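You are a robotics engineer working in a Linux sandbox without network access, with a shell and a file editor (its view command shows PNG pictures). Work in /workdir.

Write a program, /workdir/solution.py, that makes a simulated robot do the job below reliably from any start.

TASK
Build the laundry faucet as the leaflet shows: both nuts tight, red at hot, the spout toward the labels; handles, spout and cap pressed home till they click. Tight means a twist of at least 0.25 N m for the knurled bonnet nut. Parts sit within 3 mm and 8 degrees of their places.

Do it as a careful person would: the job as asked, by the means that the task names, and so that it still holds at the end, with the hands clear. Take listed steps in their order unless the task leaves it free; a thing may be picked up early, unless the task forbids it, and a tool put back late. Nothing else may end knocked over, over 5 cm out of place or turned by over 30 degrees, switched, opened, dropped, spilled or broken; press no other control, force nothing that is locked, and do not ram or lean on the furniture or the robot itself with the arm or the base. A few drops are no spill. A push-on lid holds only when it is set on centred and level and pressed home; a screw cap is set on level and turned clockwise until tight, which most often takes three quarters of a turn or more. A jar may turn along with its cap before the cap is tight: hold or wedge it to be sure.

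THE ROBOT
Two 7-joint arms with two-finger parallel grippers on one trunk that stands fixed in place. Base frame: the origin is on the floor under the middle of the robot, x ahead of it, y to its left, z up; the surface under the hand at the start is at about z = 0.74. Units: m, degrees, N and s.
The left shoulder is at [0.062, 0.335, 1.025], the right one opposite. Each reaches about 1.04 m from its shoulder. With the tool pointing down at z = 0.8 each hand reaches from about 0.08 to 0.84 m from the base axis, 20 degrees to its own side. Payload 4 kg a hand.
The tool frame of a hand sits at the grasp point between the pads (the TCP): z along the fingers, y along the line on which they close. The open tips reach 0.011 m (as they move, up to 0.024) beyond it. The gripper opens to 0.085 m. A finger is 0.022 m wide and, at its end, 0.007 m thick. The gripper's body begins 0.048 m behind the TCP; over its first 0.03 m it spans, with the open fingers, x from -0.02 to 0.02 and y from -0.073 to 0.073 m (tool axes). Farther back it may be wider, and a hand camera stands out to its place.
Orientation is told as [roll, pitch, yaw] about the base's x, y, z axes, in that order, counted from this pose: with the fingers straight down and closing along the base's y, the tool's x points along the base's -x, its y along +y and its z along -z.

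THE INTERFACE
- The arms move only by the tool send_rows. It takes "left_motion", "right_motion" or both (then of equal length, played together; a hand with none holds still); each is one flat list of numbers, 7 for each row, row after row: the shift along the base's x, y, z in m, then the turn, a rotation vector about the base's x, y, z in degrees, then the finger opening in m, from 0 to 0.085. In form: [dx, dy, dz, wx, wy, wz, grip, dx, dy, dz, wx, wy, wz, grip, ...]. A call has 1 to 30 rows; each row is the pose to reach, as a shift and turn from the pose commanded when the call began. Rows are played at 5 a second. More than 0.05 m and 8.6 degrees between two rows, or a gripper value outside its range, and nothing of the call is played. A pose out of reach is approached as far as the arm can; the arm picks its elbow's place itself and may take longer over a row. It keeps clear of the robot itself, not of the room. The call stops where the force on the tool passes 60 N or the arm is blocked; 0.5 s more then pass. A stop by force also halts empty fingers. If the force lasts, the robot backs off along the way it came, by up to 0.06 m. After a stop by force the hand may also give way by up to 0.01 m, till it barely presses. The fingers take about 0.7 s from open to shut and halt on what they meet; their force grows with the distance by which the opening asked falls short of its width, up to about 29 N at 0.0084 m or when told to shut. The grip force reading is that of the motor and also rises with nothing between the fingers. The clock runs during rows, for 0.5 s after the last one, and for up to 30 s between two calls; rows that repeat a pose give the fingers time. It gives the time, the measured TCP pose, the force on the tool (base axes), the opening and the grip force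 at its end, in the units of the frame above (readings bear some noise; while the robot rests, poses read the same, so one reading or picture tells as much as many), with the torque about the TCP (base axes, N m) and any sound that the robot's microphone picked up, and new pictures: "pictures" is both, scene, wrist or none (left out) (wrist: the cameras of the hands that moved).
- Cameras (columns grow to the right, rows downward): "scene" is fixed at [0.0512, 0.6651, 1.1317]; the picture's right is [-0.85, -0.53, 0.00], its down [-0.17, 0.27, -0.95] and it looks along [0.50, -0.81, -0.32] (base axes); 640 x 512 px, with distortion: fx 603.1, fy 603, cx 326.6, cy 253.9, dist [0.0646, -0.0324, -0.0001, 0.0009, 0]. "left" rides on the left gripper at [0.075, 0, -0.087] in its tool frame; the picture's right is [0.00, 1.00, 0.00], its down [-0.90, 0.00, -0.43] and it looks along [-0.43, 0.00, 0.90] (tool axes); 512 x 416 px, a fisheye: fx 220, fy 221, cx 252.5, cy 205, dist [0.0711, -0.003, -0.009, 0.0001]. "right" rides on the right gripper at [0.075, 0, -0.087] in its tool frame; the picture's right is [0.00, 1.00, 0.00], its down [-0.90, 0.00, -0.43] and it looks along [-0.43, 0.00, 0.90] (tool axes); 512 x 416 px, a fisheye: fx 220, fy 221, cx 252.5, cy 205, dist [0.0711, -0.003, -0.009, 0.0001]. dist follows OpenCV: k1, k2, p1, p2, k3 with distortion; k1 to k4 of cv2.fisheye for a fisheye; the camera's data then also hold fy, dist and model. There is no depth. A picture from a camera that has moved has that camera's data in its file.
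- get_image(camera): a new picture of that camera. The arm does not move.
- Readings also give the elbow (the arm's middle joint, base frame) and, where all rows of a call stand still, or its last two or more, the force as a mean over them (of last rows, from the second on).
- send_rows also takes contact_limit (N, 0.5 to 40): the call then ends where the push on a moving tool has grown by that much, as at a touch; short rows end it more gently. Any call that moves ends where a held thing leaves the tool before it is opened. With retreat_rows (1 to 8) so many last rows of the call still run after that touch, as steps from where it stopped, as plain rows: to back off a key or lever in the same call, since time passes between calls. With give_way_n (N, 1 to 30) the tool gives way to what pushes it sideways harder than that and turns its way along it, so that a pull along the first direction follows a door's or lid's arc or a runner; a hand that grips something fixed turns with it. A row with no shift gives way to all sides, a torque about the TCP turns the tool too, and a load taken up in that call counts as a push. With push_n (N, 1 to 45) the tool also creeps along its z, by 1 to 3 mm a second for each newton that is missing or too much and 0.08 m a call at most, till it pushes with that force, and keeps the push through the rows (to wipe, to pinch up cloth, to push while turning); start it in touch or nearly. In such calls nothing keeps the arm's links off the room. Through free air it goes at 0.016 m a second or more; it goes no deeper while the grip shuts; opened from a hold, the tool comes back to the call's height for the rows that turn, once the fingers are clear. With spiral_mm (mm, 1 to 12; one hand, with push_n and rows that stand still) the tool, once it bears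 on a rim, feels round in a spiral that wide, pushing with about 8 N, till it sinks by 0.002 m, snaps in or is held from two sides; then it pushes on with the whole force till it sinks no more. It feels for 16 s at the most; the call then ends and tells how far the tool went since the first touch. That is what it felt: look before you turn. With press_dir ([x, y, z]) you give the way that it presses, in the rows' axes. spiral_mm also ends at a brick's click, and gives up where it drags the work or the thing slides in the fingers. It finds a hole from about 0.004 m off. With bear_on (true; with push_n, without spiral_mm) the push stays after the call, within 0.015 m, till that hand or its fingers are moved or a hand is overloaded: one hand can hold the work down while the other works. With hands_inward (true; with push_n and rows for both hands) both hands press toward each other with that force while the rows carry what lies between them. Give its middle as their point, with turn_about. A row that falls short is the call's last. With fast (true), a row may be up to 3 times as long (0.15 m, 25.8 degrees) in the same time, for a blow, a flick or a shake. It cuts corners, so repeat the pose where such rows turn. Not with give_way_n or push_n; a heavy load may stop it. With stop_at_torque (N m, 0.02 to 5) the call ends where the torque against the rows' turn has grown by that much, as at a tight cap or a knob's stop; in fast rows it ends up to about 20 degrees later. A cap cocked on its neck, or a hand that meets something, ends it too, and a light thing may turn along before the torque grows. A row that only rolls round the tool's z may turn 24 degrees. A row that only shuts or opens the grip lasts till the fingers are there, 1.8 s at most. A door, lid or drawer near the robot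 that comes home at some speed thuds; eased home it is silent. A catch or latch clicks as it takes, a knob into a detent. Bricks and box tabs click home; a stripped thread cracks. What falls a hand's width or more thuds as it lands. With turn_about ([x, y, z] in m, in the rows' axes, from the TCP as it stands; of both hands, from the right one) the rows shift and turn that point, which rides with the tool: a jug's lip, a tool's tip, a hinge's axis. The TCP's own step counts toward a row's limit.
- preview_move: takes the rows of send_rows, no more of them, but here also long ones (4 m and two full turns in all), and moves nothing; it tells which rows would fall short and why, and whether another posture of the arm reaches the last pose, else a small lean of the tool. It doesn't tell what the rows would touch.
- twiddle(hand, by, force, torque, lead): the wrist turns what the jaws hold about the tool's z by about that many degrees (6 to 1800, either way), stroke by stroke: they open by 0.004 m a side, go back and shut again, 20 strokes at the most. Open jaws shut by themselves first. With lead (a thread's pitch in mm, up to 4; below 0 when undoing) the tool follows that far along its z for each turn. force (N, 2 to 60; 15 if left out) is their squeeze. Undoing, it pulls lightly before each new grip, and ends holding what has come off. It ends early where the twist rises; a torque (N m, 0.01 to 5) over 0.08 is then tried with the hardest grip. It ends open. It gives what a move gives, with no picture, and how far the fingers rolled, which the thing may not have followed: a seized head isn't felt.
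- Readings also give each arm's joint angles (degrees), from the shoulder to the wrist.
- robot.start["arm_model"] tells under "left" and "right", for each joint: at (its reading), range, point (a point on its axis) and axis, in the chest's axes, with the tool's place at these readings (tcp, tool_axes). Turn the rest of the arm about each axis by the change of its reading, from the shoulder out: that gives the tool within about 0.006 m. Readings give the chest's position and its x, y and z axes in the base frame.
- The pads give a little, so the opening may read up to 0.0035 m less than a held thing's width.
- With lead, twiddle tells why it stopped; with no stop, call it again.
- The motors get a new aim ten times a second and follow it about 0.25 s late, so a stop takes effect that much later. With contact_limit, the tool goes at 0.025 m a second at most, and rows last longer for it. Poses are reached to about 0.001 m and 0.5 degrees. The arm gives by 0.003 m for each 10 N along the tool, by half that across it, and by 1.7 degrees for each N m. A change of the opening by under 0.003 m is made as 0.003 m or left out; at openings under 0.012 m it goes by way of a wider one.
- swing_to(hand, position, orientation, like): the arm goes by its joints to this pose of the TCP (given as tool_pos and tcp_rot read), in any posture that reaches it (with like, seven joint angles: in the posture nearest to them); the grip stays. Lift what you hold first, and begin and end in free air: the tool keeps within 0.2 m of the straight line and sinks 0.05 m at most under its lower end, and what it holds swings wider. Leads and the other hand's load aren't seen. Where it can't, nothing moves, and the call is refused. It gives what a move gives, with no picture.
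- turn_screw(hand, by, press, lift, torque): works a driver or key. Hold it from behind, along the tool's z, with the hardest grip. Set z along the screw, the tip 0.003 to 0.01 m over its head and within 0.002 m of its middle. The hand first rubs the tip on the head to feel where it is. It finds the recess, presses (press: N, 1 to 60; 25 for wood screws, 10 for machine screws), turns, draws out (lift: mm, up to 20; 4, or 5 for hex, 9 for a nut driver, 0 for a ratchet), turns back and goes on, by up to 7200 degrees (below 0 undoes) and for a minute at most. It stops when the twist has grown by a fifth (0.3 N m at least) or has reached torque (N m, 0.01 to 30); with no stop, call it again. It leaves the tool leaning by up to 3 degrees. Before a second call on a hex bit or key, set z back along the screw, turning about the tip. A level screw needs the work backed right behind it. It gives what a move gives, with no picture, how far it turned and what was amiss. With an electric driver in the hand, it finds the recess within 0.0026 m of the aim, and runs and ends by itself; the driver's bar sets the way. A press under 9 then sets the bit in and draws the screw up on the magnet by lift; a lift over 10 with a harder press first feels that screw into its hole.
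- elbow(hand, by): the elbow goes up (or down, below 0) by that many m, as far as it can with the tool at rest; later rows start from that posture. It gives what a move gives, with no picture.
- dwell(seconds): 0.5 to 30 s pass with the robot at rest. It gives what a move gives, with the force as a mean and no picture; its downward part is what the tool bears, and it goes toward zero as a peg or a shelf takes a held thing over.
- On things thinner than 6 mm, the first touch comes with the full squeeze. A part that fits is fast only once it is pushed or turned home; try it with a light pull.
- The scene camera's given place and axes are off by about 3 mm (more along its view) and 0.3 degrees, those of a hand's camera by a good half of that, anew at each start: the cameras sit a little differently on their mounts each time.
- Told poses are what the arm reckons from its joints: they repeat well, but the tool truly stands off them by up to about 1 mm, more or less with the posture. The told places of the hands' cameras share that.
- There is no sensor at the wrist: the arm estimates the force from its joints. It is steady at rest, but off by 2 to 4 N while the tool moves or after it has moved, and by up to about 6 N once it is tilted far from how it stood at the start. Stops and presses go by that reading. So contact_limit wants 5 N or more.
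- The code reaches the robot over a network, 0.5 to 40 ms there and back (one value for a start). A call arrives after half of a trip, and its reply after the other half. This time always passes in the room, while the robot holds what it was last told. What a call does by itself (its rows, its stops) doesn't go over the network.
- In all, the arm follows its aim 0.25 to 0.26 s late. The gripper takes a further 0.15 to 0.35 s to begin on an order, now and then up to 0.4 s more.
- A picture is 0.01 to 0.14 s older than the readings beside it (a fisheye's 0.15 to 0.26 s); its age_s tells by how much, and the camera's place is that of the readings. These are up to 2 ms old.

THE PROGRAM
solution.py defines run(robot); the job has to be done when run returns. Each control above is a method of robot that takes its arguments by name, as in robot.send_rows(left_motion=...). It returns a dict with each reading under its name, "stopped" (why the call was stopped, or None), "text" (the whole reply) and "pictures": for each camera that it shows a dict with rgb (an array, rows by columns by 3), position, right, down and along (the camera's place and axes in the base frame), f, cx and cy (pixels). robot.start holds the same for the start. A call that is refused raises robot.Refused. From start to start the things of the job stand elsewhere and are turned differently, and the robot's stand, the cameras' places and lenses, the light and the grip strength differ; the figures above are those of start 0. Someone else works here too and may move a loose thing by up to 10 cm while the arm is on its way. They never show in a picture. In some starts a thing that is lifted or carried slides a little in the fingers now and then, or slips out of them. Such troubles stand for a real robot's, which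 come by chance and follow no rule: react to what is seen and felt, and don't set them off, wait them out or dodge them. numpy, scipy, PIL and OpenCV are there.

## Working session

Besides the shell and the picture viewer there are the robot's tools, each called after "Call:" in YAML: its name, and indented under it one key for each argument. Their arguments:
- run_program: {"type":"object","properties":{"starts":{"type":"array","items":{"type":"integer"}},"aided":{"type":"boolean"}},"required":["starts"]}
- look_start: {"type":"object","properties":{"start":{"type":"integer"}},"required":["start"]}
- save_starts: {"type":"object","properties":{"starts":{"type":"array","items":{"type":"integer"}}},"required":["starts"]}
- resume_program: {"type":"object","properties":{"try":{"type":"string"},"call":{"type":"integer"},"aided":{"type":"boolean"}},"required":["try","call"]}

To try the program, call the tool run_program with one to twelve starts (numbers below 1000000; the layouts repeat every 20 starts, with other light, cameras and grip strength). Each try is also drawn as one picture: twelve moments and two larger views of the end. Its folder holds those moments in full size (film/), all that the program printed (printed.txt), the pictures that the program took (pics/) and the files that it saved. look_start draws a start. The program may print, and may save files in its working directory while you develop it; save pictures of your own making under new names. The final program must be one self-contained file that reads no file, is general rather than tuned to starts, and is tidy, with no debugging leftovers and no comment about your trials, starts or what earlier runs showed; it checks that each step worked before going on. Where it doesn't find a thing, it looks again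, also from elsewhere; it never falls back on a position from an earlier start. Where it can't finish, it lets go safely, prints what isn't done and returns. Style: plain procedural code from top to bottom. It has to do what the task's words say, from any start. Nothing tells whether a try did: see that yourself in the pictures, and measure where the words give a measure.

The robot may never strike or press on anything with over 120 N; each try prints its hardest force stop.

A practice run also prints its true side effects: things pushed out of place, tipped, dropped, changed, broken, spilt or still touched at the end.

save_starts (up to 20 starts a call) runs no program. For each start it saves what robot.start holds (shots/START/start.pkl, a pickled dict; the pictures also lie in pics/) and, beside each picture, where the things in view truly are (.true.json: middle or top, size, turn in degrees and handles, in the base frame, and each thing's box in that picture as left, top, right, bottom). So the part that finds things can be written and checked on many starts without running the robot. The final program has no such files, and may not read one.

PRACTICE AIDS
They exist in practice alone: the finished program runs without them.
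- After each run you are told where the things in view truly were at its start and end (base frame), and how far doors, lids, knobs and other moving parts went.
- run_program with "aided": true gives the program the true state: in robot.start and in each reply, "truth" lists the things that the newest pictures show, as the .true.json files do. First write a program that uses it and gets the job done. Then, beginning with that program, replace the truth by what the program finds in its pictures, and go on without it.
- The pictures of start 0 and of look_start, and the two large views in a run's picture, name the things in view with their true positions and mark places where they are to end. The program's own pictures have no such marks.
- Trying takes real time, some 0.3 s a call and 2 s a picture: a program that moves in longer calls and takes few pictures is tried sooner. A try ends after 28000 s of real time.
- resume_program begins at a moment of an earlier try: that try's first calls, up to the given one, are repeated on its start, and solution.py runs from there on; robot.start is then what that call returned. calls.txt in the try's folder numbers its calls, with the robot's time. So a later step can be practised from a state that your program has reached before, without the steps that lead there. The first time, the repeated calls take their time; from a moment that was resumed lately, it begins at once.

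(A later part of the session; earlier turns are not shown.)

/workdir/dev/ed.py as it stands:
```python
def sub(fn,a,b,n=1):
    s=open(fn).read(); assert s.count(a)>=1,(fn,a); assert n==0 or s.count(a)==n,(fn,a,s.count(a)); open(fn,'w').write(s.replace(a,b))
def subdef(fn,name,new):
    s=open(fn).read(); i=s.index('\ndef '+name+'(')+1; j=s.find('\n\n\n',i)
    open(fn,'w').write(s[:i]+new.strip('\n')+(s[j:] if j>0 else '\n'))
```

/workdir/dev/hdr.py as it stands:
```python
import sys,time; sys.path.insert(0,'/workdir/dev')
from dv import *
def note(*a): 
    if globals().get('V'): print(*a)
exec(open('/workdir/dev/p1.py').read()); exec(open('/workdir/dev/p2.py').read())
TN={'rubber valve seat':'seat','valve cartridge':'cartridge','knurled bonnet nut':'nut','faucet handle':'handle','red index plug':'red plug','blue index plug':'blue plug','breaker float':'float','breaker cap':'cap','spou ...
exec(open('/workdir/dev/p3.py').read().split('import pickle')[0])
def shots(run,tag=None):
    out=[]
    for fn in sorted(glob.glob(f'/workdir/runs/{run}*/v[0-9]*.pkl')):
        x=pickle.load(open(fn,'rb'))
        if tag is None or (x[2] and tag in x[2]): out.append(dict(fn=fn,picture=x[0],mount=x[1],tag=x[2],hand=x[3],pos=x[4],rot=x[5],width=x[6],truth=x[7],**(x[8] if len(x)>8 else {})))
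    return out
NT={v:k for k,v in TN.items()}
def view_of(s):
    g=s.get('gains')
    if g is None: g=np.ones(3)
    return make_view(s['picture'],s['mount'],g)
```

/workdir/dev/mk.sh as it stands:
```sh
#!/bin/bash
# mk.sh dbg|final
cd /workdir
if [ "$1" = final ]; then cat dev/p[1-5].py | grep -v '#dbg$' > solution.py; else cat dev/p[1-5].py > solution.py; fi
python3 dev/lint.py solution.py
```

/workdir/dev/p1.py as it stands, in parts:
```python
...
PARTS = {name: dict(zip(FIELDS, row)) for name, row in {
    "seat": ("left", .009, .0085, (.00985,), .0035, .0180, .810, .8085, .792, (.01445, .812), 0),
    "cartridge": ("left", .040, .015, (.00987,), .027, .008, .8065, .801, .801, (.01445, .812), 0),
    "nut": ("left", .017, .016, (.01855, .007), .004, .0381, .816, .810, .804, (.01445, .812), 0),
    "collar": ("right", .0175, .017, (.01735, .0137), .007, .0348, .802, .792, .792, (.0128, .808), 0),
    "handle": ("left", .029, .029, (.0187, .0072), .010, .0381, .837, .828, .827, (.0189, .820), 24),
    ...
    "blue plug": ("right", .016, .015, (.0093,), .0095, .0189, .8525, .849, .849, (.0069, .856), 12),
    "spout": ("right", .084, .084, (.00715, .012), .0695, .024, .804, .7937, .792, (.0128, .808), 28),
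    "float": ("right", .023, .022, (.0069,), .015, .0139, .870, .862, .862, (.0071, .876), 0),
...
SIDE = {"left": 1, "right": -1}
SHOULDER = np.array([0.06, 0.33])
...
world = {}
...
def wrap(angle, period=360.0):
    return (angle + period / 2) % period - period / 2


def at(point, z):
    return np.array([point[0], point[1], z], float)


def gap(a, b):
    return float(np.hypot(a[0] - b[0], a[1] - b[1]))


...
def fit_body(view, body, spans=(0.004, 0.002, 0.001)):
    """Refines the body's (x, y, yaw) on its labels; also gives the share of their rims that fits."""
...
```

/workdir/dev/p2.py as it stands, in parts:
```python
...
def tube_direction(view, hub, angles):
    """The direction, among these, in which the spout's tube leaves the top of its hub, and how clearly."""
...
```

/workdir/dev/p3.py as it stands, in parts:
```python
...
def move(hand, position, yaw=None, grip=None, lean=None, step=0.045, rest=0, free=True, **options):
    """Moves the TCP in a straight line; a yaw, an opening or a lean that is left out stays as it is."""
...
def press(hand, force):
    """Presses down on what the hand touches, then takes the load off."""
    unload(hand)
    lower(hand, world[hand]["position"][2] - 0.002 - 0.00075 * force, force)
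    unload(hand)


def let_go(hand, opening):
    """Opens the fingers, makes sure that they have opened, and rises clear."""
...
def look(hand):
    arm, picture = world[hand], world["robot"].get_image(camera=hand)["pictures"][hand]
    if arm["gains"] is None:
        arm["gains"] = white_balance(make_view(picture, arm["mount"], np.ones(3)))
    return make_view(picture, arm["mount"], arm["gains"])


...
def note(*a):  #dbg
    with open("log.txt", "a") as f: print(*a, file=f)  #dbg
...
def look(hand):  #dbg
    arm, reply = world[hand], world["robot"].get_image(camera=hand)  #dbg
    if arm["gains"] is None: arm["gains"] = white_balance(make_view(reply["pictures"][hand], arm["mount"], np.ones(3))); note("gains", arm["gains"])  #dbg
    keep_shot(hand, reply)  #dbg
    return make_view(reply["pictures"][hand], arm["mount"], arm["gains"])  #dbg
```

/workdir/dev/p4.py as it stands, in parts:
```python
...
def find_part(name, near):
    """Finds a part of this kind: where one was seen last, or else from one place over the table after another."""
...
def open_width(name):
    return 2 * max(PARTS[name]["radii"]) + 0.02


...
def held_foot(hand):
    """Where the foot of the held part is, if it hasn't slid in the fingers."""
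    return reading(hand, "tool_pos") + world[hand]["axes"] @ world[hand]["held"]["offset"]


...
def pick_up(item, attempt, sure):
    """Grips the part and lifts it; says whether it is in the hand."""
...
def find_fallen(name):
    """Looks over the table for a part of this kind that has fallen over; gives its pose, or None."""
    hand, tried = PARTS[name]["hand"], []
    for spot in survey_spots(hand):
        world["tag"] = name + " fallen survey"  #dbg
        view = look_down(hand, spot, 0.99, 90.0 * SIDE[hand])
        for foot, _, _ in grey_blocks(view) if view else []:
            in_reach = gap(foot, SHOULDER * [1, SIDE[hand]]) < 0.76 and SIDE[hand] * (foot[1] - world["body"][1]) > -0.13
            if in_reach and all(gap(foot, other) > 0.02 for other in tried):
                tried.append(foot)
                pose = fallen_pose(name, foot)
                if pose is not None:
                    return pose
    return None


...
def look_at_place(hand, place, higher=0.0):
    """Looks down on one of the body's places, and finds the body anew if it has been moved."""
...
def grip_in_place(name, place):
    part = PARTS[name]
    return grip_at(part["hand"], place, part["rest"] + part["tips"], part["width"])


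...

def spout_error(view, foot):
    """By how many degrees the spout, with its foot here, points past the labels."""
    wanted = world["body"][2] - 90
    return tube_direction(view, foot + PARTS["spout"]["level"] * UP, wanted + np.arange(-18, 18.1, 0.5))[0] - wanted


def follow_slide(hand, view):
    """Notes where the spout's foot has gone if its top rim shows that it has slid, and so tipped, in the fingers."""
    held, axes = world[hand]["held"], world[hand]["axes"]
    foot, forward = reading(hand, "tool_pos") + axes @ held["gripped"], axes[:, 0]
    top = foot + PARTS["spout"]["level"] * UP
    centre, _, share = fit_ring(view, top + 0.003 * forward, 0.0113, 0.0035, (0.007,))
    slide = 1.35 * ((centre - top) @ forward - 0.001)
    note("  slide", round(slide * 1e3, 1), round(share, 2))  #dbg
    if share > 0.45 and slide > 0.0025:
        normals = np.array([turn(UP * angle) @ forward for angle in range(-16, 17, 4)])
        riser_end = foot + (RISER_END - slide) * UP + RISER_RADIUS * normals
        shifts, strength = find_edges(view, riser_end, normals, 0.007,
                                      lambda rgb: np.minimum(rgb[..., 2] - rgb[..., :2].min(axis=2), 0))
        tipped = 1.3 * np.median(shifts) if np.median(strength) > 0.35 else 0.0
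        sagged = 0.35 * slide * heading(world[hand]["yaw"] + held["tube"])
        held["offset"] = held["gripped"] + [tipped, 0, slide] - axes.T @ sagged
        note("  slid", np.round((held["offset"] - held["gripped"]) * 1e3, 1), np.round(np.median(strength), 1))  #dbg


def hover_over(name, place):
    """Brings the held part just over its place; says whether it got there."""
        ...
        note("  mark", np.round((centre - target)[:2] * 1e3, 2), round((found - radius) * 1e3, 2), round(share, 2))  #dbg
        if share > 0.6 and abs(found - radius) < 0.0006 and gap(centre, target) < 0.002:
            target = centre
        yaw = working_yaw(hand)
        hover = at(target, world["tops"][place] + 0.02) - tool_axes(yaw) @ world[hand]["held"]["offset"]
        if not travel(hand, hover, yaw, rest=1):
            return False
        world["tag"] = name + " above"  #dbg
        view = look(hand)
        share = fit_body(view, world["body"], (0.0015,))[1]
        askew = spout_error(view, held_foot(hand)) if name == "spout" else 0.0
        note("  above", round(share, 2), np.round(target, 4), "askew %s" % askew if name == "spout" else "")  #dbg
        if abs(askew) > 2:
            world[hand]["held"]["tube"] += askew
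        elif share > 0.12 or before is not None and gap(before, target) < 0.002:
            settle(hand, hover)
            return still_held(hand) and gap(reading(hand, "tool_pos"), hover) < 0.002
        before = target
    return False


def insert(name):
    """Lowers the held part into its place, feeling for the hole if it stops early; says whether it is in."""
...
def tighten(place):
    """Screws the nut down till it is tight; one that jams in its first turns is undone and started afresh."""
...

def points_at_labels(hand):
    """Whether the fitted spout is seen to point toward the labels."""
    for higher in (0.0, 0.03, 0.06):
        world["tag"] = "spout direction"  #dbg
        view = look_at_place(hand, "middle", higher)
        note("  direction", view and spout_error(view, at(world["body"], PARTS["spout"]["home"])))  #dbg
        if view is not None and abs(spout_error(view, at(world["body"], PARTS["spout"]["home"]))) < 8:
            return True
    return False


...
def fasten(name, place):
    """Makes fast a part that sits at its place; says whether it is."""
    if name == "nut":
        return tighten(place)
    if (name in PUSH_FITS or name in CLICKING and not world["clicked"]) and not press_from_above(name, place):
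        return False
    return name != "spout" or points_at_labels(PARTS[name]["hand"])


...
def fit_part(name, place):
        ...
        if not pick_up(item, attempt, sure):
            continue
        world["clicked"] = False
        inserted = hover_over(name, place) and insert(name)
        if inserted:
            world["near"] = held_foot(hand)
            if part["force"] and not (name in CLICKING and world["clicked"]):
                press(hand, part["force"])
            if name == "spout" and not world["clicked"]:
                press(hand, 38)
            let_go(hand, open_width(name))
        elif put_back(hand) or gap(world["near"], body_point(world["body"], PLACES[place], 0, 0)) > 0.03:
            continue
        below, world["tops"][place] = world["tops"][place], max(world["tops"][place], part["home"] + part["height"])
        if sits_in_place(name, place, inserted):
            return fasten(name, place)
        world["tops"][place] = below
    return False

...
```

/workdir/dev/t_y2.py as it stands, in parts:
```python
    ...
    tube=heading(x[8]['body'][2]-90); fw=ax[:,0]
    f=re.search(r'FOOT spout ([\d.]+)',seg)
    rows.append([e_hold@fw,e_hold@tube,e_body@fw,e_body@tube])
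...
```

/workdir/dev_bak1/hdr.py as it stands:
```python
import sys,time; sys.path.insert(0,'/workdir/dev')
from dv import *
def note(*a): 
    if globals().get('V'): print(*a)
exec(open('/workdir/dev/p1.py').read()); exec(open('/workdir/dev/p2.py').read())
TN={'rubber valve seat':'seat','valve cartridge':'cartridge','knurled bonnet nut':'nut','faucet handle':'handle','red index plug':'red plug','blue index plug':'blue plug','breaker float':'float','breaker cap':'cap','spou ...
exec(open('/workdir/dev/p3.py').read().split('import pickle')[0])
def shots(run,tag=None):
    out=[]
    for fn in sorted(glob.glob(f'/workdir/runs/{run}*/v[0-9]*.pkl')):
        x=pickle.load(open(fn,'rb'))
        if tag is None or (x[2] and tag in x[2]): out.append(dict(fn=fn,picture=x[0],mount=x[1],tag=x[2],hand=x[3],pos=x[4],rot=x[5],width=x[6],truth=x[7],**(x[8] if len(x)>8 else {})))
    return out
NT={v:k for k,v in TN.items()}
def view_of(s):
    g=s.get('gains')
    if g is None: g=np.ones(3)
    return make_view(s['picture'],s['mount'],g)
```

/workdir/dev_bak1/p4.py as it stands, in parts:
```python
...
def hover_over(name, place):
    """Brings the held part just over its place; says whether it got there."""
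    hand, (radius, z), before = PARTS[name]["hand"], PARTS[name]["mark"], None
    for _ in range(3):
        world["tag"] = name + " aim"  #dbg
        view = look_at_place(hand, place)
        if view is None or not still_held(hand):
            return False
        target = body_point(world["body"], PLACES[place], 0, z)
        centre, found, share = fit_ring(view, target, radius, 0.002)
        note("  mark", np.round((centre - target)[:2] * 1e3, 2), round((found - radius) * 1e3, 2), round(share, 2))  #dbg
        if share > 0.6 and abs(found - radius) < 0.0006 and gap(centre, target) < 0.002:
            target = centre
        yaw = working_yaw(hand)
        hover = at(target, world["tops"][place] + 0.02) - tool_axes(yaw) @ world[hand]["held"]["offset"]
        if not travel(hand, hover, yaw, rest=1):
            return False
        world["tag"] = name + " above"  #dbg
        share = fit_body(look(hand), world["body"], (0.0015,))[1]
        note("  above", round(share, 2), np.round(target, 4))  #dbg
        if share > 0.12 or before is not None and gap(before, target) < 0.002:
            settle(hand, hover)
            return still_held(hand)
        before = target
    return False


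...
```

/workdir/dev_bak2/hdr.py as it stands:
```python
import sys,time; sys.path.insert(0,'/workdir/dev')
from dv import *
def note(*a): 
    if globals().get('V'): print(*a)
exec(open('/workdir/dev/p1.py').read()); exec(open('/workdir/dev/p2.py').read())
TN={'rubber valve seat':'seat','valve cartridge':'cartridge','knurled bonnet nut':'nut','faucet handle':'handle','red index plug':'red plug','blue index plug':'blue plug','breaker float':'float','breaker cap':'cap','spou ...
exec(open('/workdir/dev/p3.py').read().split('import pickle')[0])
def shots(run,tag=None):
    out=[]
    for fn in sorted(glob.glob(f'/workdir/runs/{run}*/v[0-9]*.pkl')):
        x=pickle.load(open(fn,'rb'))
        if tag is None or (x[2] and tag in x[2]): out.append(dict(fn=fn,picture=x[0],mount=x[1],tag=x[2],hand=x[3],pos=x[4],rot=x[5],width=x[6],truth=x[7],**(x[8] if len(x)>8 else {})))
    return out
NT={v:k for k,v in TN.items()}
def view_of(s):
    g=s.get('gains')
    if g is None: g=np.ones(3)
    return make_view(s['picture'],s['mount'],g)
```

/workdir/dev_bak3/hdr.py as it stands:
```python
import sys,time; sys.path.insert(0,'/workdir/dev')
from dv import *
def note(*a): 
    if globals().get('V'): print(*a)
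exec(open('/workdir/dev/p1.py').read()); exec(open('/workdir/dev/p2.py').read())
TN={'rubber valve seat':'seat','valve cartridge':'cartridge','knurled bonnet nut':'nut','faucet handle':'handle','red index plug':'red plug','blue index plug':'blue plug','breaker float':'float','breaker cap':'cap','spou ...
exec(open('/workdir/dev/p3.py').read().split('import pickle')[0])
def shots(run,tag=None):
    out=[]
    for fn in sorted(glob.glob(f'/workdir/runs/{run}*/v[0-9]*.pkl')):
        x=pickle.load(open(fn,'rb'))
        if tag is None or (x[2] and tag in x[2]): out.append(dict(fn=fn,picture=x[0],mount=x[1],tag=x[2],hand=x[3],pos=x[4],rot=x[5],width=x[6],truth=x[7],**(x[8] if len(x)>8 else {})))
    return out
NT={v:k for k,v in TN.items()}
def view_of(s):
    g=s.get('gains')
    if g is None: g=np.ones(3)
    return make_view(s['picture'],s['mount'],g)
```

```bash
cd /workdir; for d in runs/0{19,20,21,22,23,24,31,32}_*; do [ -f $d/log.txt ] || continue; echo "== $(basename $d) $(awk '/STEP spout/,/STEP float/' $d/log.txt | grep -E "slide |slid |askew|FOOT|direction [-0-9]|snap|TOP|STEP spout" | sed -E 's/^   t[0-9.]+ . \[[^]]*\] e (\[[^]]*\]).* F (\[[^]]*\]).*(.contact_limit.: [0-9.]+).*heard: snap.*/SNAP e\1 F\2 \3/; s/above .*askew/ask/; s/FOOT spout/ft/; s/STEP spout middle//' | tr '\n' '|' | sed 's/  */ /g')"; done | cut -c1-260
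```

```text
== 019_start242  0| slide 1.8 0.68| ask -0.5| ft 0.7938 True|SNAP e[ 0.4 2.2 21.7] F[2.0, 1.8, -1.4] 'contact_limit': 28| direction 0.5|
== 024_start242  0| slide 5.9 0.71| slid [3. 2.1 5.9] 1.2| ask 4.5| slide 5.2 0.67| slid [3.6 1.8 5.2] 1.1| ask 0.5| ft 0.7924 True|SNAP e[-0. 0.5 18. ] F[-5.7, -5.3, 25.0] 'contact_limit': 28| direction 3.0|
== 031_start512 
== 031_start533  0| slide -0.7 0.61| ask -0.5| ft 0.7938 True|SNAP e[ 0.2 0.8 21.2] F[1.2, 0.1, 0.3] 'contact_limit': 28| direction 0.0|
== 031_start554  0| slide -0.3 0.77| ask 1.0| ft 0.7935 True|SNAP e[-0.6 -0.3 21.3] F[-3.0, -1.5, 1.1] 'contact_limit': 28| direction 1.0|
== 031_start575  0| slide -0.5 0.59| ask 0.5| ft 0.8076 True| FOOT after spiral spout 0.7936|SNAP e[ 0.3 1.1 21.5] F[-0.9, 3.8, 1.9] 'contact_limit': 28| direction 0.0|
== 031_start596  0| slide -0.5 0.8| ask 0.5| ft 0.7937 True|SNAP e[-0.3 0.7 21.2] F[0.3, 0.1, 0.2] 'contact_limit': 28| direction -0.5|
== 031_start617 
== 031_start638  0| slide -1.4 0.73| ask 0.0| ft 0.7937 True|SNAP e[-0.4 0.9 21.2] F[-4.6, -0.2, 2.1] 'contact_limit': 28| direction 0.5|
== 031_start659  0| slide -0.7 0.73| ask 0.5| ft 0.7935 True|SNAP e[ 0.2 1. 21.5] F[2.1, -2.5, -3.0] 'contact_limit': 28| direction 0.0|
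== 031_start662  0| slide -1.4 0.74| ask 0.0| ft 0.7937 True|SNAP e[-0.7 -0.4 21.7] F[-2.3, -2.1, 2.8] 'contact_limit': 28| direction 0.5|
== 031_start684  0| slide 0.7 0.66| ask 0.0| ft 0.8084 True| FOOT after spiral spout 0.7938|SNAP e[ 1. -0.5 21.2] F[0.3, -2.0, 1.2] 'contact_limit': 28| direction 0.0|
== 031_start700  0| slide -1.8 0.69| ask 0.5| ft 0.7936 True|SNAP e[ 0.8 0.3 21.5] F[-0.2, -2.0, 3.9] 'contact_limit': 28| direction 0.0|
== 031_start728  0| slide -1.4 0.62| ask 0.0| ft 0.7933 True|SNAP e[ 1.3 -0.4 21.6] F[0.3, -0.5, 1.1] 'contact_limit': 28| direction 0.5|
== 032_start512  0| slide 3.7 0.67| slid [-2.1 1.3 3.7] 1.4| ask -2.5| slide 3.9 0.64| slid [-1.4 1.4 3.9] 1.3| ask -0.5| ft 0.7938 True|SNAP e[ 1.3 -0.5 17.9] F[-3.6, -4.4, 22.7] 'contact_limit': 28| direction 0.5|
== 032_start617  0| slide -0.3 0.74| ask -0.5| ft 0.8078 True| FOOT after spiral spout 0.7937|SNAP e[ 0.1 1.7 21.2] F[-1.8, -0.8, 1.3] 'contact_limit': 28| direction -1.0|
== 032_start801  0| slide -0.1 0.72| ask -0.5| ft 0.7938 True|SNAP e[-0.3 -0.7 21. ] F[-2.9, -1.8, 2.3] 'contact_limit': 28| direction -1.0|
== 032_start823  0| slide -2.1 0.7| ask -1.0| ft 0.7938 True|SNAP e[ 0. 1.3 21. ] F[0.2, 3.0, 1.6] 'contact_limit': 28| direction -0.5|
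== 032_start845  0| slide -0.9 0.7| ask -1.5| ft 0.7936 True|SNAP e[ 0.4 0.9 21.4] F[-1.0, -1.6, 0.3] 'contact_limit': 28| direction 0.0|
== 032_start866  0| slide -1.3 0.48| ask 1.5| ft 0.7934 True|SNAP e[-0.4 -0.5 21.3] F[-0.7, -1.8, 2.5] 'contact_limit': 28| direction 0.5|
== 032_start887  0| slide -0.0 0.7| ask -0.5| ft 0.7937 True|SNAP e[-0.3 0.3 21.3] F[-1.5, -1.2, 2.1] 'contact_limit': 28| direction 0.0|
== 032_start909  0| slide -0.5 0.53| ask 0.0| ft 0.8082 True| FOOT after spiral spout 0.794|SNAP e[ 2.2 -2.1 20.9] F[0.3, -5.2, 0.9] 'contact_limit': 28| direction -0.5|
== 032_start930  0| slide -1.0 0.82| ask -0.5| ft 0.7932 True|SNAP e[ 0.7 -0.5 21.6] F[-1.2, -1.7, 0.4] 'contact_limit': 28| direction -1.0|
== 032_start951  0| slide 0.1 0.62| ask -2.5| slide 6.9 0.72| slid [ 1.8 -2.4 6.9] 0.7| ask -1.0| ft 0.7934 True|SNAP e[ 2. 1.7 14.8] F[1.3, -0.7, 17.5] 'contact_limit': 28| direction -8.0| direction -8.0| direction -7.5|
== 032_start973  0| slide 0.1 0.66| ask 0.5| ft 0.7937 True|SNAP e[-0.3 -0.6 20.9] F[-2.7, -2.3, 0.9] 'contact_limit': 28| direction 0.0|
== 032_start996  0| slide -1.1 0.68| ask 0.5| ft 0.7934 True|SNAP e[ 1. -0.3 21.6] F[-0.4, -0.3, 1.8] 'contact_limit': 28| direction -0.5|
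```

```bash
cd /workdir; for r in 032_start973 032_start512 024_start242; do echo == $r; awk '/STEP spout/,/STEP float/' runs/$r/log.txt | grep -A4 -B1 "FOOT" | cut -c1-330; done; grep -n "" runs/032_start951/calls.txt | sed -n '1,3p'; awk '$2>773 && $2<783' runs/032_start951/calls.txt | cut -c1-400
```

```text
== 032_start973
   t743.7 r [585.2 -48.6 888.2] e [-0.1 -0.2  8.2] [-0.1, 0.1, -91.7] F [-0.9, -0.3, -1.7] w 0.024 26.6 {'contact_limit': 6.0} stopped in row 17 (right hand): the force on the tool changed by as much as was asked; the commanded pose now lies on the row's line, as far along as the tool got
  FOOT spout 0.7937 True
   t746.6 r [585.  -49.  886.1] e [-0.3 -0.6 20.9] [0.2, 0.2, -91.7] F [-2.7, -2.3, 0.9] w 0.024 26.6 {'contact_limit': 28} heard: snap stopped in row 12 (right hand): the force on the tool changed by as much as was asked; the commanded pose now lies on the row's line, as far along as the tool got
   t747.7 r [585.1 -48.7 885.4] e [-0.2 -0.3 -0.7] [0.2, 0.1, -91.7] F [-1.3, -0.7, -0.6] w 0.0444 0.0  
   t748.5 r [585.8 -48.5 911.1] e [ 0.5 -0.1  0.1] [0.2, 0.2, -91.7] F [-0.8, 0.2, 0.5] w 0.0444 0.1  
   t749.2 r [585.5 -48.7 921.6] e [ 0.2 -0.3 -0.4] [0.2, 0.2, -91.7] F [-0.9, -0.2, -1.1] w 0.0444 0.0  
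== 032_start512
   t744.6 r [575.5  51.8 892.3] e [ 0.1 -0.6 12.3] [0.2, 0.2, 179.6] F [2.0, 0.6, -0.3] w 0.024 34.2 {'contact_limit': 6.0} stopped in row 18 (right hand): the force on the tool changed by as much as was asked; the commanded pose now lies on the row's line, as far along as the tool got
  FOOT spout 0.7938 True
   t747.5 r [576.7  51.9 887.2] e [ 1.3 -0.5 17.9] [-0.1, 0.6, 179.7] F [-3.6, -4.4, 22.7] w 0.024 33.5 {'contact_limit': 28} heard: snap
   t748.2 r [576.4  51.6 887.1] e [ 1.  -0.8 -0.1] [0.0, 0.2, 179.7] F [0.9, -1.6, 1.0] w 0.024 34.0  
   t749.4 r [575.7  52.4 887.2] e [0.3 0.  0. ] [0.0, 0.2, 179.7] F [0.2, 0.6, 0.2] w 0.0444 0.0  
   t750.2 r [575.6  52.5 910.7] e [ 0.2  0.1 -0.3] [0.0, 0.2, 179.7] F [-0.4, 0.4, 0.8] w 0.0444 0.0  
== 024_start242
   t1022.3 r [595.2   7.4 891.7] e [-0.   0.2 11.7] [0.0, 0.0, 83.7] F [1.2, -1.5, -0.4] w 0.0241 30.1 {'contact_limit': 6.0} stopped in row 18 (right hand): the force on the tool changed by as much as was asked; the commanded pose now lies on the row's line, as far along as the tool got
  FOOT spout 0.7924 True
   t1025.2 r [595.2   7.7 886.7] e [-0.   0.5 18. ] [-0.1, -0.2, 83.6] F [-5.7, -5.3, 25.0] w 0.0235 29.9 {'contact_limit': 28} heard: snap
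   t1026.0 r [594.8   7.2 886.6] e [-0.4  0.  -0.1] [-0.1, 0.0, 83.6] F [0.5, -1.9, 0.7] w 0.0235 29.8  
   t1027.3 r [595.2   7.5 886.7] e [-0.   0.3  0. ] [-0.1, 0.0, 83.6] F [0.9, -0.8, 0.2] w 0.0445 0.0  
   t1028.0 r [595.5   6.9 910.6] e [ 0.3 -0.3 -0.4] [-0.1, 0.0, 83.6] F [0.5, -0.6, 0.1] w 0.0445 0.1  
1:1 3.7 s swing_to
2:2 7.2 s swing_to
3:3 9.7 s send_rows
385 776.2 s send_rows
386 779.2 s send_rows
387 779.9 s send_rows
388 781.5 s send_rows
389 782.4 s send_rows
```

```bash
cd /workdir; cat > dev/t_w1.py <<'EOF'
exec(open('/workdir/dev/hdr.py').read())
rows=[]
for run in ('01','02','03'):
  for s in shots(run,'spout direction')+shots(run,'spout check'):
    if 'body' not in s or s['body'] is None: continue
    v=view_of(s); b=s['body']; wanted=b[2]-90
    tr={t['name']:t for t in s['truth'] or []}
    te=None
    if 'swing spout' in tr and 'faucet body' in tr: te=wrap(tr['swing spout']['yaw']-tr['faucet body']['yaw'])
    a,c=tube_direction(v,at(b,.876),wanted+np.arange(-30,30.1,0.5))
    # clarity of the best wrong direction
    a2,c2=tube_direction(v,at(b,.876),np.array([x for x in wanted+np.arange(-30,30.1,0.5) if abs(x-a)>12]))
    rows.append((s['fn'][14:],round(a-wanted,1),te,round(c,2),round(a2-wanted,1),round(c2,2)))
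import collections
print(len(rows))
print('clarity',np.percentile([r[3] for r in rows],[0,5,50,100]),'wrong',np.percentile([r[5] for r in rows],[0,50,95,100]))
d=[r[1]-r[2] for r in rows if r[2] is not None]; print(len(d),np.percentile(d,[0,5,50,95,100]))
for r in rows:
    if abs(r[1])>2 or r[3]<0.25: print(r)
EOF
python3 dev/t_w1.py
```

```text
215
clarity [0.19 0.26 0.39 0.55] wrong [0.01 0.04 0.07 0.09]
215 [-1.5 -1.   0.5  1.   1.5]
('014_start99/v091.pkl', np.float64(2.5), 2.0, 0.44, np.float64(15.5), 0.03)
('015_start109/v095.pkl', np.float64(-3.0), -2.0, 0.51, np.float64(9.5), 0.05)
('015_start109/v096.pkl', np.float64(-3.0), -2.0, 0.5, np.float64(9.5), 0.05)
('015_start109/v097.pkl', np.float64(-3.0), -2.0, 0.5, np.float64(9.5), 0.05)
('015_start109/v098.pkl', np.float64(-3.0), -2.0, 0.49, np.float64(10.0), 0.06)
('015_start109/v099.pkl', np.float64(-3.0), -2.0, 0.51, np.float64(9.5), 0.06)
('015_start109/v100.pkl', np.float64(-3.0), -2.0, 0.5, np.float64(9.5), 0.05)
('015_start109/v101.pkl', np.float64(-3.0), -2.0, 0.48, np.float64(10.5), 0.05)
('015_start109/v102.pkl', np.float64(-3.0), -2.0, 0.5, np.float64(10.5), 0.05)
('015_start114/v095.pkl', np.float64(-0.5), -1.0, 0.24, np.float64(-13.0), 0.03)
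('016_start143/v092.pkl', np.float64(-11.5), -12.0, 0.39, np.float64(-24.0), 0.02)
('016_start143/v093.pkl', np.float64(-11.5), -12.0, 0.41, np.float64(-24.0), 0.02)
('016_start143/v094.pkl', np.float64(-11.5), -12.0, 0.37, np.float64(-24.0), 0.02)
('016_start143/v095.pkl', np.float64(-11.5), -12.0, 0.4, np.float64(-24.0), 0.03)
('016_start143/v096.pkl', np.float64(-11.5), -12.0, 0.39, np.float64(-24.0), 0.02)
('016_start143/v097.pkl', np.float64(-11.5), -12.0, 0.39, np.float64(-24.0), 0.02)
('016_start143/v098.pkl', np.float64(-11.5), -12.0, 0.38, np.float64(-24.0), 0.02)
('016_start143/v099.pkl', np.float64(-12.0), -12.0, 0.39, np.float64(-24.5), 0.02)
('016_start144/v096.pkl', np.float64(-12.0), -12.0, 0.36, np.float64(0.5), 0.05)
('016_start144/v097.pkl', np.float64(-12.0), -12.0, 0.35, np.float64(0.5), 0.05)
('016_start144/v098.pkl', np.float64(-11.5), -12.0, 0.33, np.float64(1.0), 0.05)
('016_start144/v099.pkl', np.float64(-11.5), -12.0, 0.34, np.float64(1.0), 0.05)
('016_start144/v100.pkl', np.float64(-11.0), -12.0, 0.33, np.float64(-23.5), 0.04)
('016_start144/v101.pkl', np.float64(-12.0), -12.0, 0.34, np.float64(0.5), 0.06)
('016_start144/v102.pkl', np.float64(-12.0), -12.0, 0.35, np.float64(0.5), 0.05)
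('016_start144/v103.pkl', np.float64(-11.0), -12.0, 0.33, np.float64(1.5), 0.05)
('016_start145/v094.pkl', np.float64(-12.0), -13.0, 0.44, np.float64(-24.5), 0.03)
('016_start145/v095.pkl', np.float64(-12.0), -13.0, 0.43, np.float64(0.5), 0.03)
('016_start145/v096.pkl', np.float64(-12.0), -13.0, 0.44, np.float64(0.5), 0.03)
('016_start145/v097.pkl', np.float64(-12.0), -13.0, 0.43, np.float64(-24.5), 0.03)
('016_start145/v098.pkl', np.float64(-12.0), -13.0, 0.44, np.float64(-24.5), 0.03)
('016_start145/v099.pkl', np.float64(-12.0), -13.0, 0.44, np.float64(-24.5), 0.03)
('016_start145/v100.pkl', np.float64(-12.0), -13.0, 0.43, np.float64(-24.5), 0.03)
('016_start145/v101.pkl', np.float64(-12.0), -13.0, 0.44, np.float64(-24.5), 0.03)
('016_start146/v098.pkl', np.float64(-11.5), -12.0, 0.35, np.float64(-26.0), 0.05)
('016_start146/v099.pkl', np.float64(-11.0), -12.0, 0.35, np.float64(-25.0), 0.05)
('016_start146/v100.pkl', np.float64(-11.0), -12.0, 0.33, np.float64(-23.5), 0.05)
('016_start146/v101.pkl', np.float64(-11.5), -12.0, 0.33, np.float64(-24.0), 0.05)
('016_start146/v102.pkl', np.float64(-11.5), -12.0, 0.35, np.float64(-25.0), 0.05)
('016_start146/v103.pkl', np.float64(-11.5), -12.0, 0.34, np.float64(-25.0), 0.05)
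('016_start146/v104.pkl', np.float64(-11.5), -12.0, 0.33, np.float64(-24.0), 0.05)
('016_start146/v105.pkl', np.float64(-11.5), -12.0, 0.33, np.float64(-25.0), 0.05)
('016_start148/v098.pkl', np.float64(-12.0), -13.0, 0.53, np.float64(-24.5), 0.06)
('016_start148/v099.pkl', np.float64(-12.5), -13.0, 0.52, np.float64(-25.0), 0.05)
('016_start148/v100.pkl', np.float64(-12.0), -13.0, 0.52, np.float64(-24.5), 0.06)
('016_start148/v101.pkl', np.float64(-12.0), -13.0, 0.52, np.float64(-24.5), 0.06)
('016_start148/v102.pkl', np.float64(-12.5), -13.0, 0.52, np.float64(-25.0), 0.05)
('016_start148/v103.pkl', np.float64(-12.0), -13.0, 0.53, np.float64(-24.5), 0.06)
('016_start148/v104.pkl', np.float64(-12.0), -13.0, 0.53, np.float64(-24.5), 0.06)
('016_start148/v105.pkl', np.float64(-12.0), -13.0, 0.52, np.float64(-24.5), 0.06)
('016_start158/v099.pkl', np.float64(-13.5), -14.0, 0.38, np.float64(-26.0), 0.03)
('016_start158/v100.pkl', np.float64(-13.5), -14.0, 0.38, np.float64(-26.0), 0.03)
('016_start158/v101.pkl', np.float64(-13.5), -14.0, 0.37, np.float64(-26.0), 0.03)
('016_start158/v102.pkl', np.float64(-13.5), -14.0, 0.38, np.float64(-26.0), 0.03)
('016_start158/v103.pkl', np.float64(-13.5), -14.0, 0.38, np.float64(-26.0), 0.03)
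('016_start158/v104.pkl', np.float64(-13.5), -14.0, 0.38, np.float64(-26.0), 0.03)
('016_start158/v105.pkl', np.float64(-13.5), -14.0, 0.37, np.float64(-26.0), 0.03)
('016_start158/v106.pkl', np.float64(-13.5), -14.0, 0.4, np.float64(-26.0), 0.03)
('017_start150/v094.pkl', np.float64(-2.5), -3.0, 0.42, np.float64(10.0), 0.05)
('017_start162/v095.pkl', np.float64(0.5), 0.0, 0.24, np.float64(-12.0), 0.03)
('019_start242/v095.pkl', np.float64(0.5), 1.0, 0.23, np.float64(-12.0), 0.05)
('010_start74/v084.pkl', np.float64(1.0), 0.0, 0.19, np.float64(-11.5), 0.06)
('014_start99/v090.pkl', np.float64(3.0), 2.0, 0.45, np.float64(-9.5), 0.04)
('015_start109/v094.pkl', np.float64(-3.0), -2.0, 0.5, np.float64(9.5), 0.06)
('015_start113/v094.pkl', np.float64(2.5), 2.0, 0.27, np.float64(-10.0), 0.04)
('015_start114/v094.pkl', np.float64(0.0), -1.0, 0.22, np.float64(-12.5), 0.03)
('015_start128/v102.pkl', np.float64(-2.5), -2.0, 0.43, np.float64(-19.0), 0.06)
('016_start143/v091.pkl', np.float64(-11.5), -12.0, 0.38, np.float64(-24.0), 0.03)
('016_start144/v095.pkl', np.float64(-11.0), -12.0, 0.34, np.float64(1.5), 0.05)
('016_start145/v093.pkl', np.float64(-12.0), -13.0, 0.44, np.float64(0.5), 0.03)
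('016_start146/v097.pkl', np.float64(-11.5), -12.0, 0.34, np.float64(-24.5), 0.05)
('016_start148/v097.pkl', np.float64(-12.5), -13.0, 0.52, np.float64(-25.0), 0.05)
('016_start158/v098.pkl', np.float64(-13.5), -14.0, 0.37, np.float64(-26.0), 0.03)
('017_start150/v093.pkl', np.float64(-2.5), -3.0, 0.42, np.float64(10.0), 0.04)
('019_start242/v094.pkl', np.float64(0.5), 1.0, 0.23, np.float64(-12.0), 0.05)
('024_start242/v041.pkl', np.float64(3.0), 3.0, 0.26, np.float64(-9.5), 0.06)
('024_start242/v040.pkl', np.float64(2.5), 3.0, 0.26, np.float64(-10.0), 0.06)
('031_start554/v100.pkl', np.float64(1.0), 0.0, 0.21, np.float64(-11.5), 0.07)
('032_start951/v098.pkl', np.float64(-8.0), -8.0, 0.34, np.float64(4.5), 0.05)
('032_start951/v099.pkl', np.float64(-8.0), -8.0, 0.33, np.float64(4.5), 0.07)
('032_start951/v100.pkl', np.float64(-7.5), -8.0, 0.39, np.float64(5.0), 0.06)
('031_start554/v099.pkl', np.float64(1.5), 0.0, 0.23, np.float64(-11.0), 0.06)
('032_start951/v097.pkl', np.float64(-8.0), -8.0, 0.34, np.float64(4.5), 0.06)
```

```bash
cd /workdir; cp -r dev dev_bak4; cat dev/ed.py; python3 - <<'EOF'
exec(open('dev/ed.py').read())
sub('p1.py' if False else 'dev/p1.py','.804, .7937, .792, (.0128, .808), 28)','.804, .7937, .792, (.0128, .808), 0)')
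EOF
grep -n '"spout": (' dev/p1.py
```

```text
def sub(fn,a,b,n=1):
    s=open(fn).read(); assert s.count(a)>=1,(fn,a); assert n==0 or s.count(a)==n,(fn,a,s.count(a)); open(fn,'w').write(s.replace(a,b))
def subdef(fn,name,new):
    s=open(fn).read(); i=s.index('\ndef '+name+'(')+1; j=s.find('\n\n\n',i)
    open(fn,'w').write(s[:i]+new.strip('\n')+(s[j:] if j>0 else '\n'))
36:    "spout": ("right", .084, .084, (.00715, .012), .0695, .024, .804, .7937, .792, (.0128, .808), 0),
```

```bash
cd /workdir; python3 - <<'EOF'
exec(open('dev/ed.py').read())
f='dev/p4.py'
s=open(f).read()
i=s.index('def spout_error('); j=s.index('def follow_slide(')
s=s[:i]+s[j:]
open(f,'w').write(s)
sub(f,'''        view = look(hand)
        share = fit_body(view, world["body"], (0.0015,))[1]
        askew = spout_error(view, held_foot(hand)) if name == "spout" else 0.0
        note("  above", round(share, 2), np.round(target, 4), "askew %s" % askew if name == "spout" else "")  #dbg
        if abs(askew) > 2:
            world[hand]["held"]["tube"] += askew
        elif share > 0.12 or before is not None and gap(before, target) < 0.002:
''','''        share = fit_body(look(hand), world["body"], (0.0015,))[1]
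        note("  above", round(share, 2), np.round(target, 4))  #dbg
        if share > 0.12 or before is not None and gap(before, target) < 0.002:
''')
subdef(f,'points_at_labels','''
def spout_askew(place):
    """By how many degrees the spout in its socket points past the labels; not a number if its tube isn't seen."""
    part = PARTS["spout"]
    for higher in (0.0, 0.03, 0.06):
        world["tag"] = "spout direction"  #dbg
        view = look_at_place(part["hand"], place, higher)
        if view is not None:
            hub, wanted = at(world["body"], part["home"] + part["level"]), world["body"][2] - 90
            angle, clarity = tube_direction(view, hub, wanted + np.arange(-30, 30.1, 0.5))
            note("  direction", angle - wanted, round(clarity, 2))  #dbg
            if clarity > 0.12:
                return angle - wanted
    return np.nan


def aim_and_press_spout(place):
    """Turns the spout toward the labels before pressing it home, since the click locks its direction."""
    hand = PARTS["spout"]["hand"]
    for force in (28, 28, 38, 38):
        if world["clicked"]:
            return
        askew = spout_askew(place)
        if grip_in_place("spout", place):
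            if abs(askew) > 2.5:
                move(hand, world[hand]["position"], world[hand]["yaw"] - askew, rest=2, free=False)
            else:
                press(hand, force)
        let_go(hand, open_width("spout"))
''')
sub(f,'''        return tighten(place)
    if (name in PUSH''','''        return tighten(place)
    if name == "spout":
        aim_and_press_spout(place)
    if (name in PUSH''')
sub(f,'''or points_at_labels(PARTS[name]["hand"])''','''or abs(spout_askew(place)) < 8''')
sub(f,'''            if name == "spout" and not world["clicked"]:
                press(hand, 38)
''','')
sub(f,'''            in_reach = gap(foot, SHOULDER * [1, SIDE[hand]]) < 0.76 and SIDE[hand] * (foot[1] - world["body"][1]) > -0.13
            if in_reach and all(''','''            on_its_side = SIDE[hand] * (foot[1] - world["body"][1]) > -0.13
            in_reach = on_its_side and gap(foot, SHOULDER * [1, SIDE[hand]]) < 0.76
            if in_reach and all(''')
sub(f,'on_its_side','this_side',2)
EOF
cat > dev/h5.py <<'EOF'
hand="right"
def tr(): return [(t["centre"],t["yaw"],t["tilt"]) for t in world["robot"].get_image(camera=hand)["truth"] if t["name"] in ("swing spout","faucet body")]
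item=find_part("spout",None); print(pick_up(item,0,False)); world["clicked"]=False
print(hover_over("spout","middle") and insert("spout"), held_foot(hand)); print(tr())
let_go(hand,0.044); world["tops"]["middle"]=0.876; print("released",spout_askew("middle"),tr())
for a in (12,-20,5):
    grip_in_place("spout","middle"); move(hand,world[hand]["position"],world[hand]["yaw"]+a,rest=2,free=False); let_go(hand,0.044)
    k=spout_askew("middle"); print("turned",a,k,tr())
    if a==5: break
    grip_in_place("spout","middle"); move(hand,world[hand]["position"],world[hand]["yaw"]-k,rest=2,free=False); let_go(hand,0.044)
    print("back",spout_askew("middle"),tr())
print(fasten("spout","middle"),world["clicked"],tr())
EOF
python3 dev/mkres.py 032_start951 spout middle dev/h5.py; dev/mk.sh dbg
```

```text
032_start951 call 360 t 741.3
unused top: []
1258 lines; long: []
```

Call:
resume_program:
  try: "032_start951"
  call: 360
  aided: true

```text
start 951: the program ran to its end; ended at 870 s after 116 calls; force stops 0; side effects: none; picture: runs/033_start951/film.png
truly, at the start (base frame, m): faucet body middle [0.561, -0.035, 0.776], turned -17.0 degrees; rubber valve seat middle [0.507, 0.313, 0.748], turned -92.0 degrees; valve cartridge middle [0.572, 0.311, 0.764], turned -92.0 degrees; red index plug middle [0.496, -0.254, 0.752], turned -82.0 degrees; rubber valve seat middle [0.504, 0.228, 0.748], turned -92.0 degrees; valve cartridge middle [0.569, 0.226, 0.764], turned -92.0 degrees; blue index plug middle [0.504, -0.313, 0.752], turned -82.0 degrees; spout collar middle [0.7, -0.236, 0.753], turned -82.0 degrees; breaker float middle [0.631, -0.246, 0.755], turned -82.0 degrees; knurled bonnet nut middle [0.64, 0.309, 0.752], turned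 -92.0 degrees; faucet handle middle [0.715, 0.307, 0.758], turned -92.0 degrees; knurled bonnet nut middle [0.637, 0.224, 0.752], turned -92.0 degrees; faucet handle middle [0.712, 0.222, 0.758], turned -92.0 degrees; swing spout middle [0.646, -0.375, 0.786], turned -82.0 degrees; breaker cap middle [0.563, -0.27, 0.76], turned -82.0 degrees; teal valve tray middle [0.611, 0.275, 0.746], turned -92.0 degrees
truly, at the end (base frame, m): faucet body middle [0.559, -0.034, 0.776], turned -17.0 degrees; rubber valve seat middle [0.511, -0.018, 0.796], turned -20.0 degrees; valve cartridge middle [0.608, -0.048, 0.821], turned -8.0 degrees; red index plug middle [0.511, -0.019, 0.857], turned 172.0 degrees; rubber valve seat middle [0.608, -0.048, 0.796], turned -15.0 degrees; valve cartridge middle [0.511, -0.019, 0.821], turned -19.0 degrees; blue index plug middle [0.608, -0.048, 0.857], turned 172.0 degrees; spout collar middle [0.56, -0.033, 0.801], turned 171.0 degrees; breaker float middle [0.631, -0.246, 0.755], turned -82.0 degrees; knurled bonnet nut middle [0.511, -0.019, 0.812], turned -42.0 degrees; faucet handle middle [0.511, -0.019, 0.842], turned -20.0 degrees; knurled bonnet nut middle [0.608, -0.048, 0.812], turned -44.0 degrees; faucet handle middle [0.608, -0.048, 0.842], turned -32.0 degrees; swing spout middle [0.543, -0.093, 0.834], turned -15.0 degrees; breaker cap middle [0.563, -0.27, 0.76], turned -82.0 degrees; teal spout tray middle [0.609, -0.309, 0.757], turned -82.0 degrees
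True
True [ 0.56016094 -0.03535682  0.8008    ]
[([0.559, -0.034, 0.776], -17.0, 0), ([0.542, -0.093, 0.835], -17.0, 2)]
released 1.0 [([0.559, -0.034, 0.776], -17.0, 0), ([0.542, -0.095, 0.832], -16.0, 4)]
turned 12 12.5 [([0.559, -0.034, 0.776], -17.0, 0), ([0.555, -0.098, 0.832], -4.0, 4)]
back 1.0 [([0.559, -0.034, 0.776], -17.0, 0), ([0.541, -0.095, 0.832], -16.0, 4)]
turned -20 -19.0 [([0.559, -0.034, 0.776], -17.0, 0), ([0.521, -0.085, 0.832], -36.0, 4)]
back 3.0 [([0.559, -0.034, 0.776], -17.0, 0), ([0.543, -0.096, 0.832], -14.0, 4)]
turned 5 7.0 [([0.559, -0.034, 0.776], -17.0, 0), ([0.548, -0.097, 0.832], -10.0, 4)]
True True [([0.559, -0.034, 0.776], -17.0, 0), ([0.543, -0.093, 0.834], -15.0, 0)]
Not done: spout (middle), float (middle), cap (middle)
```

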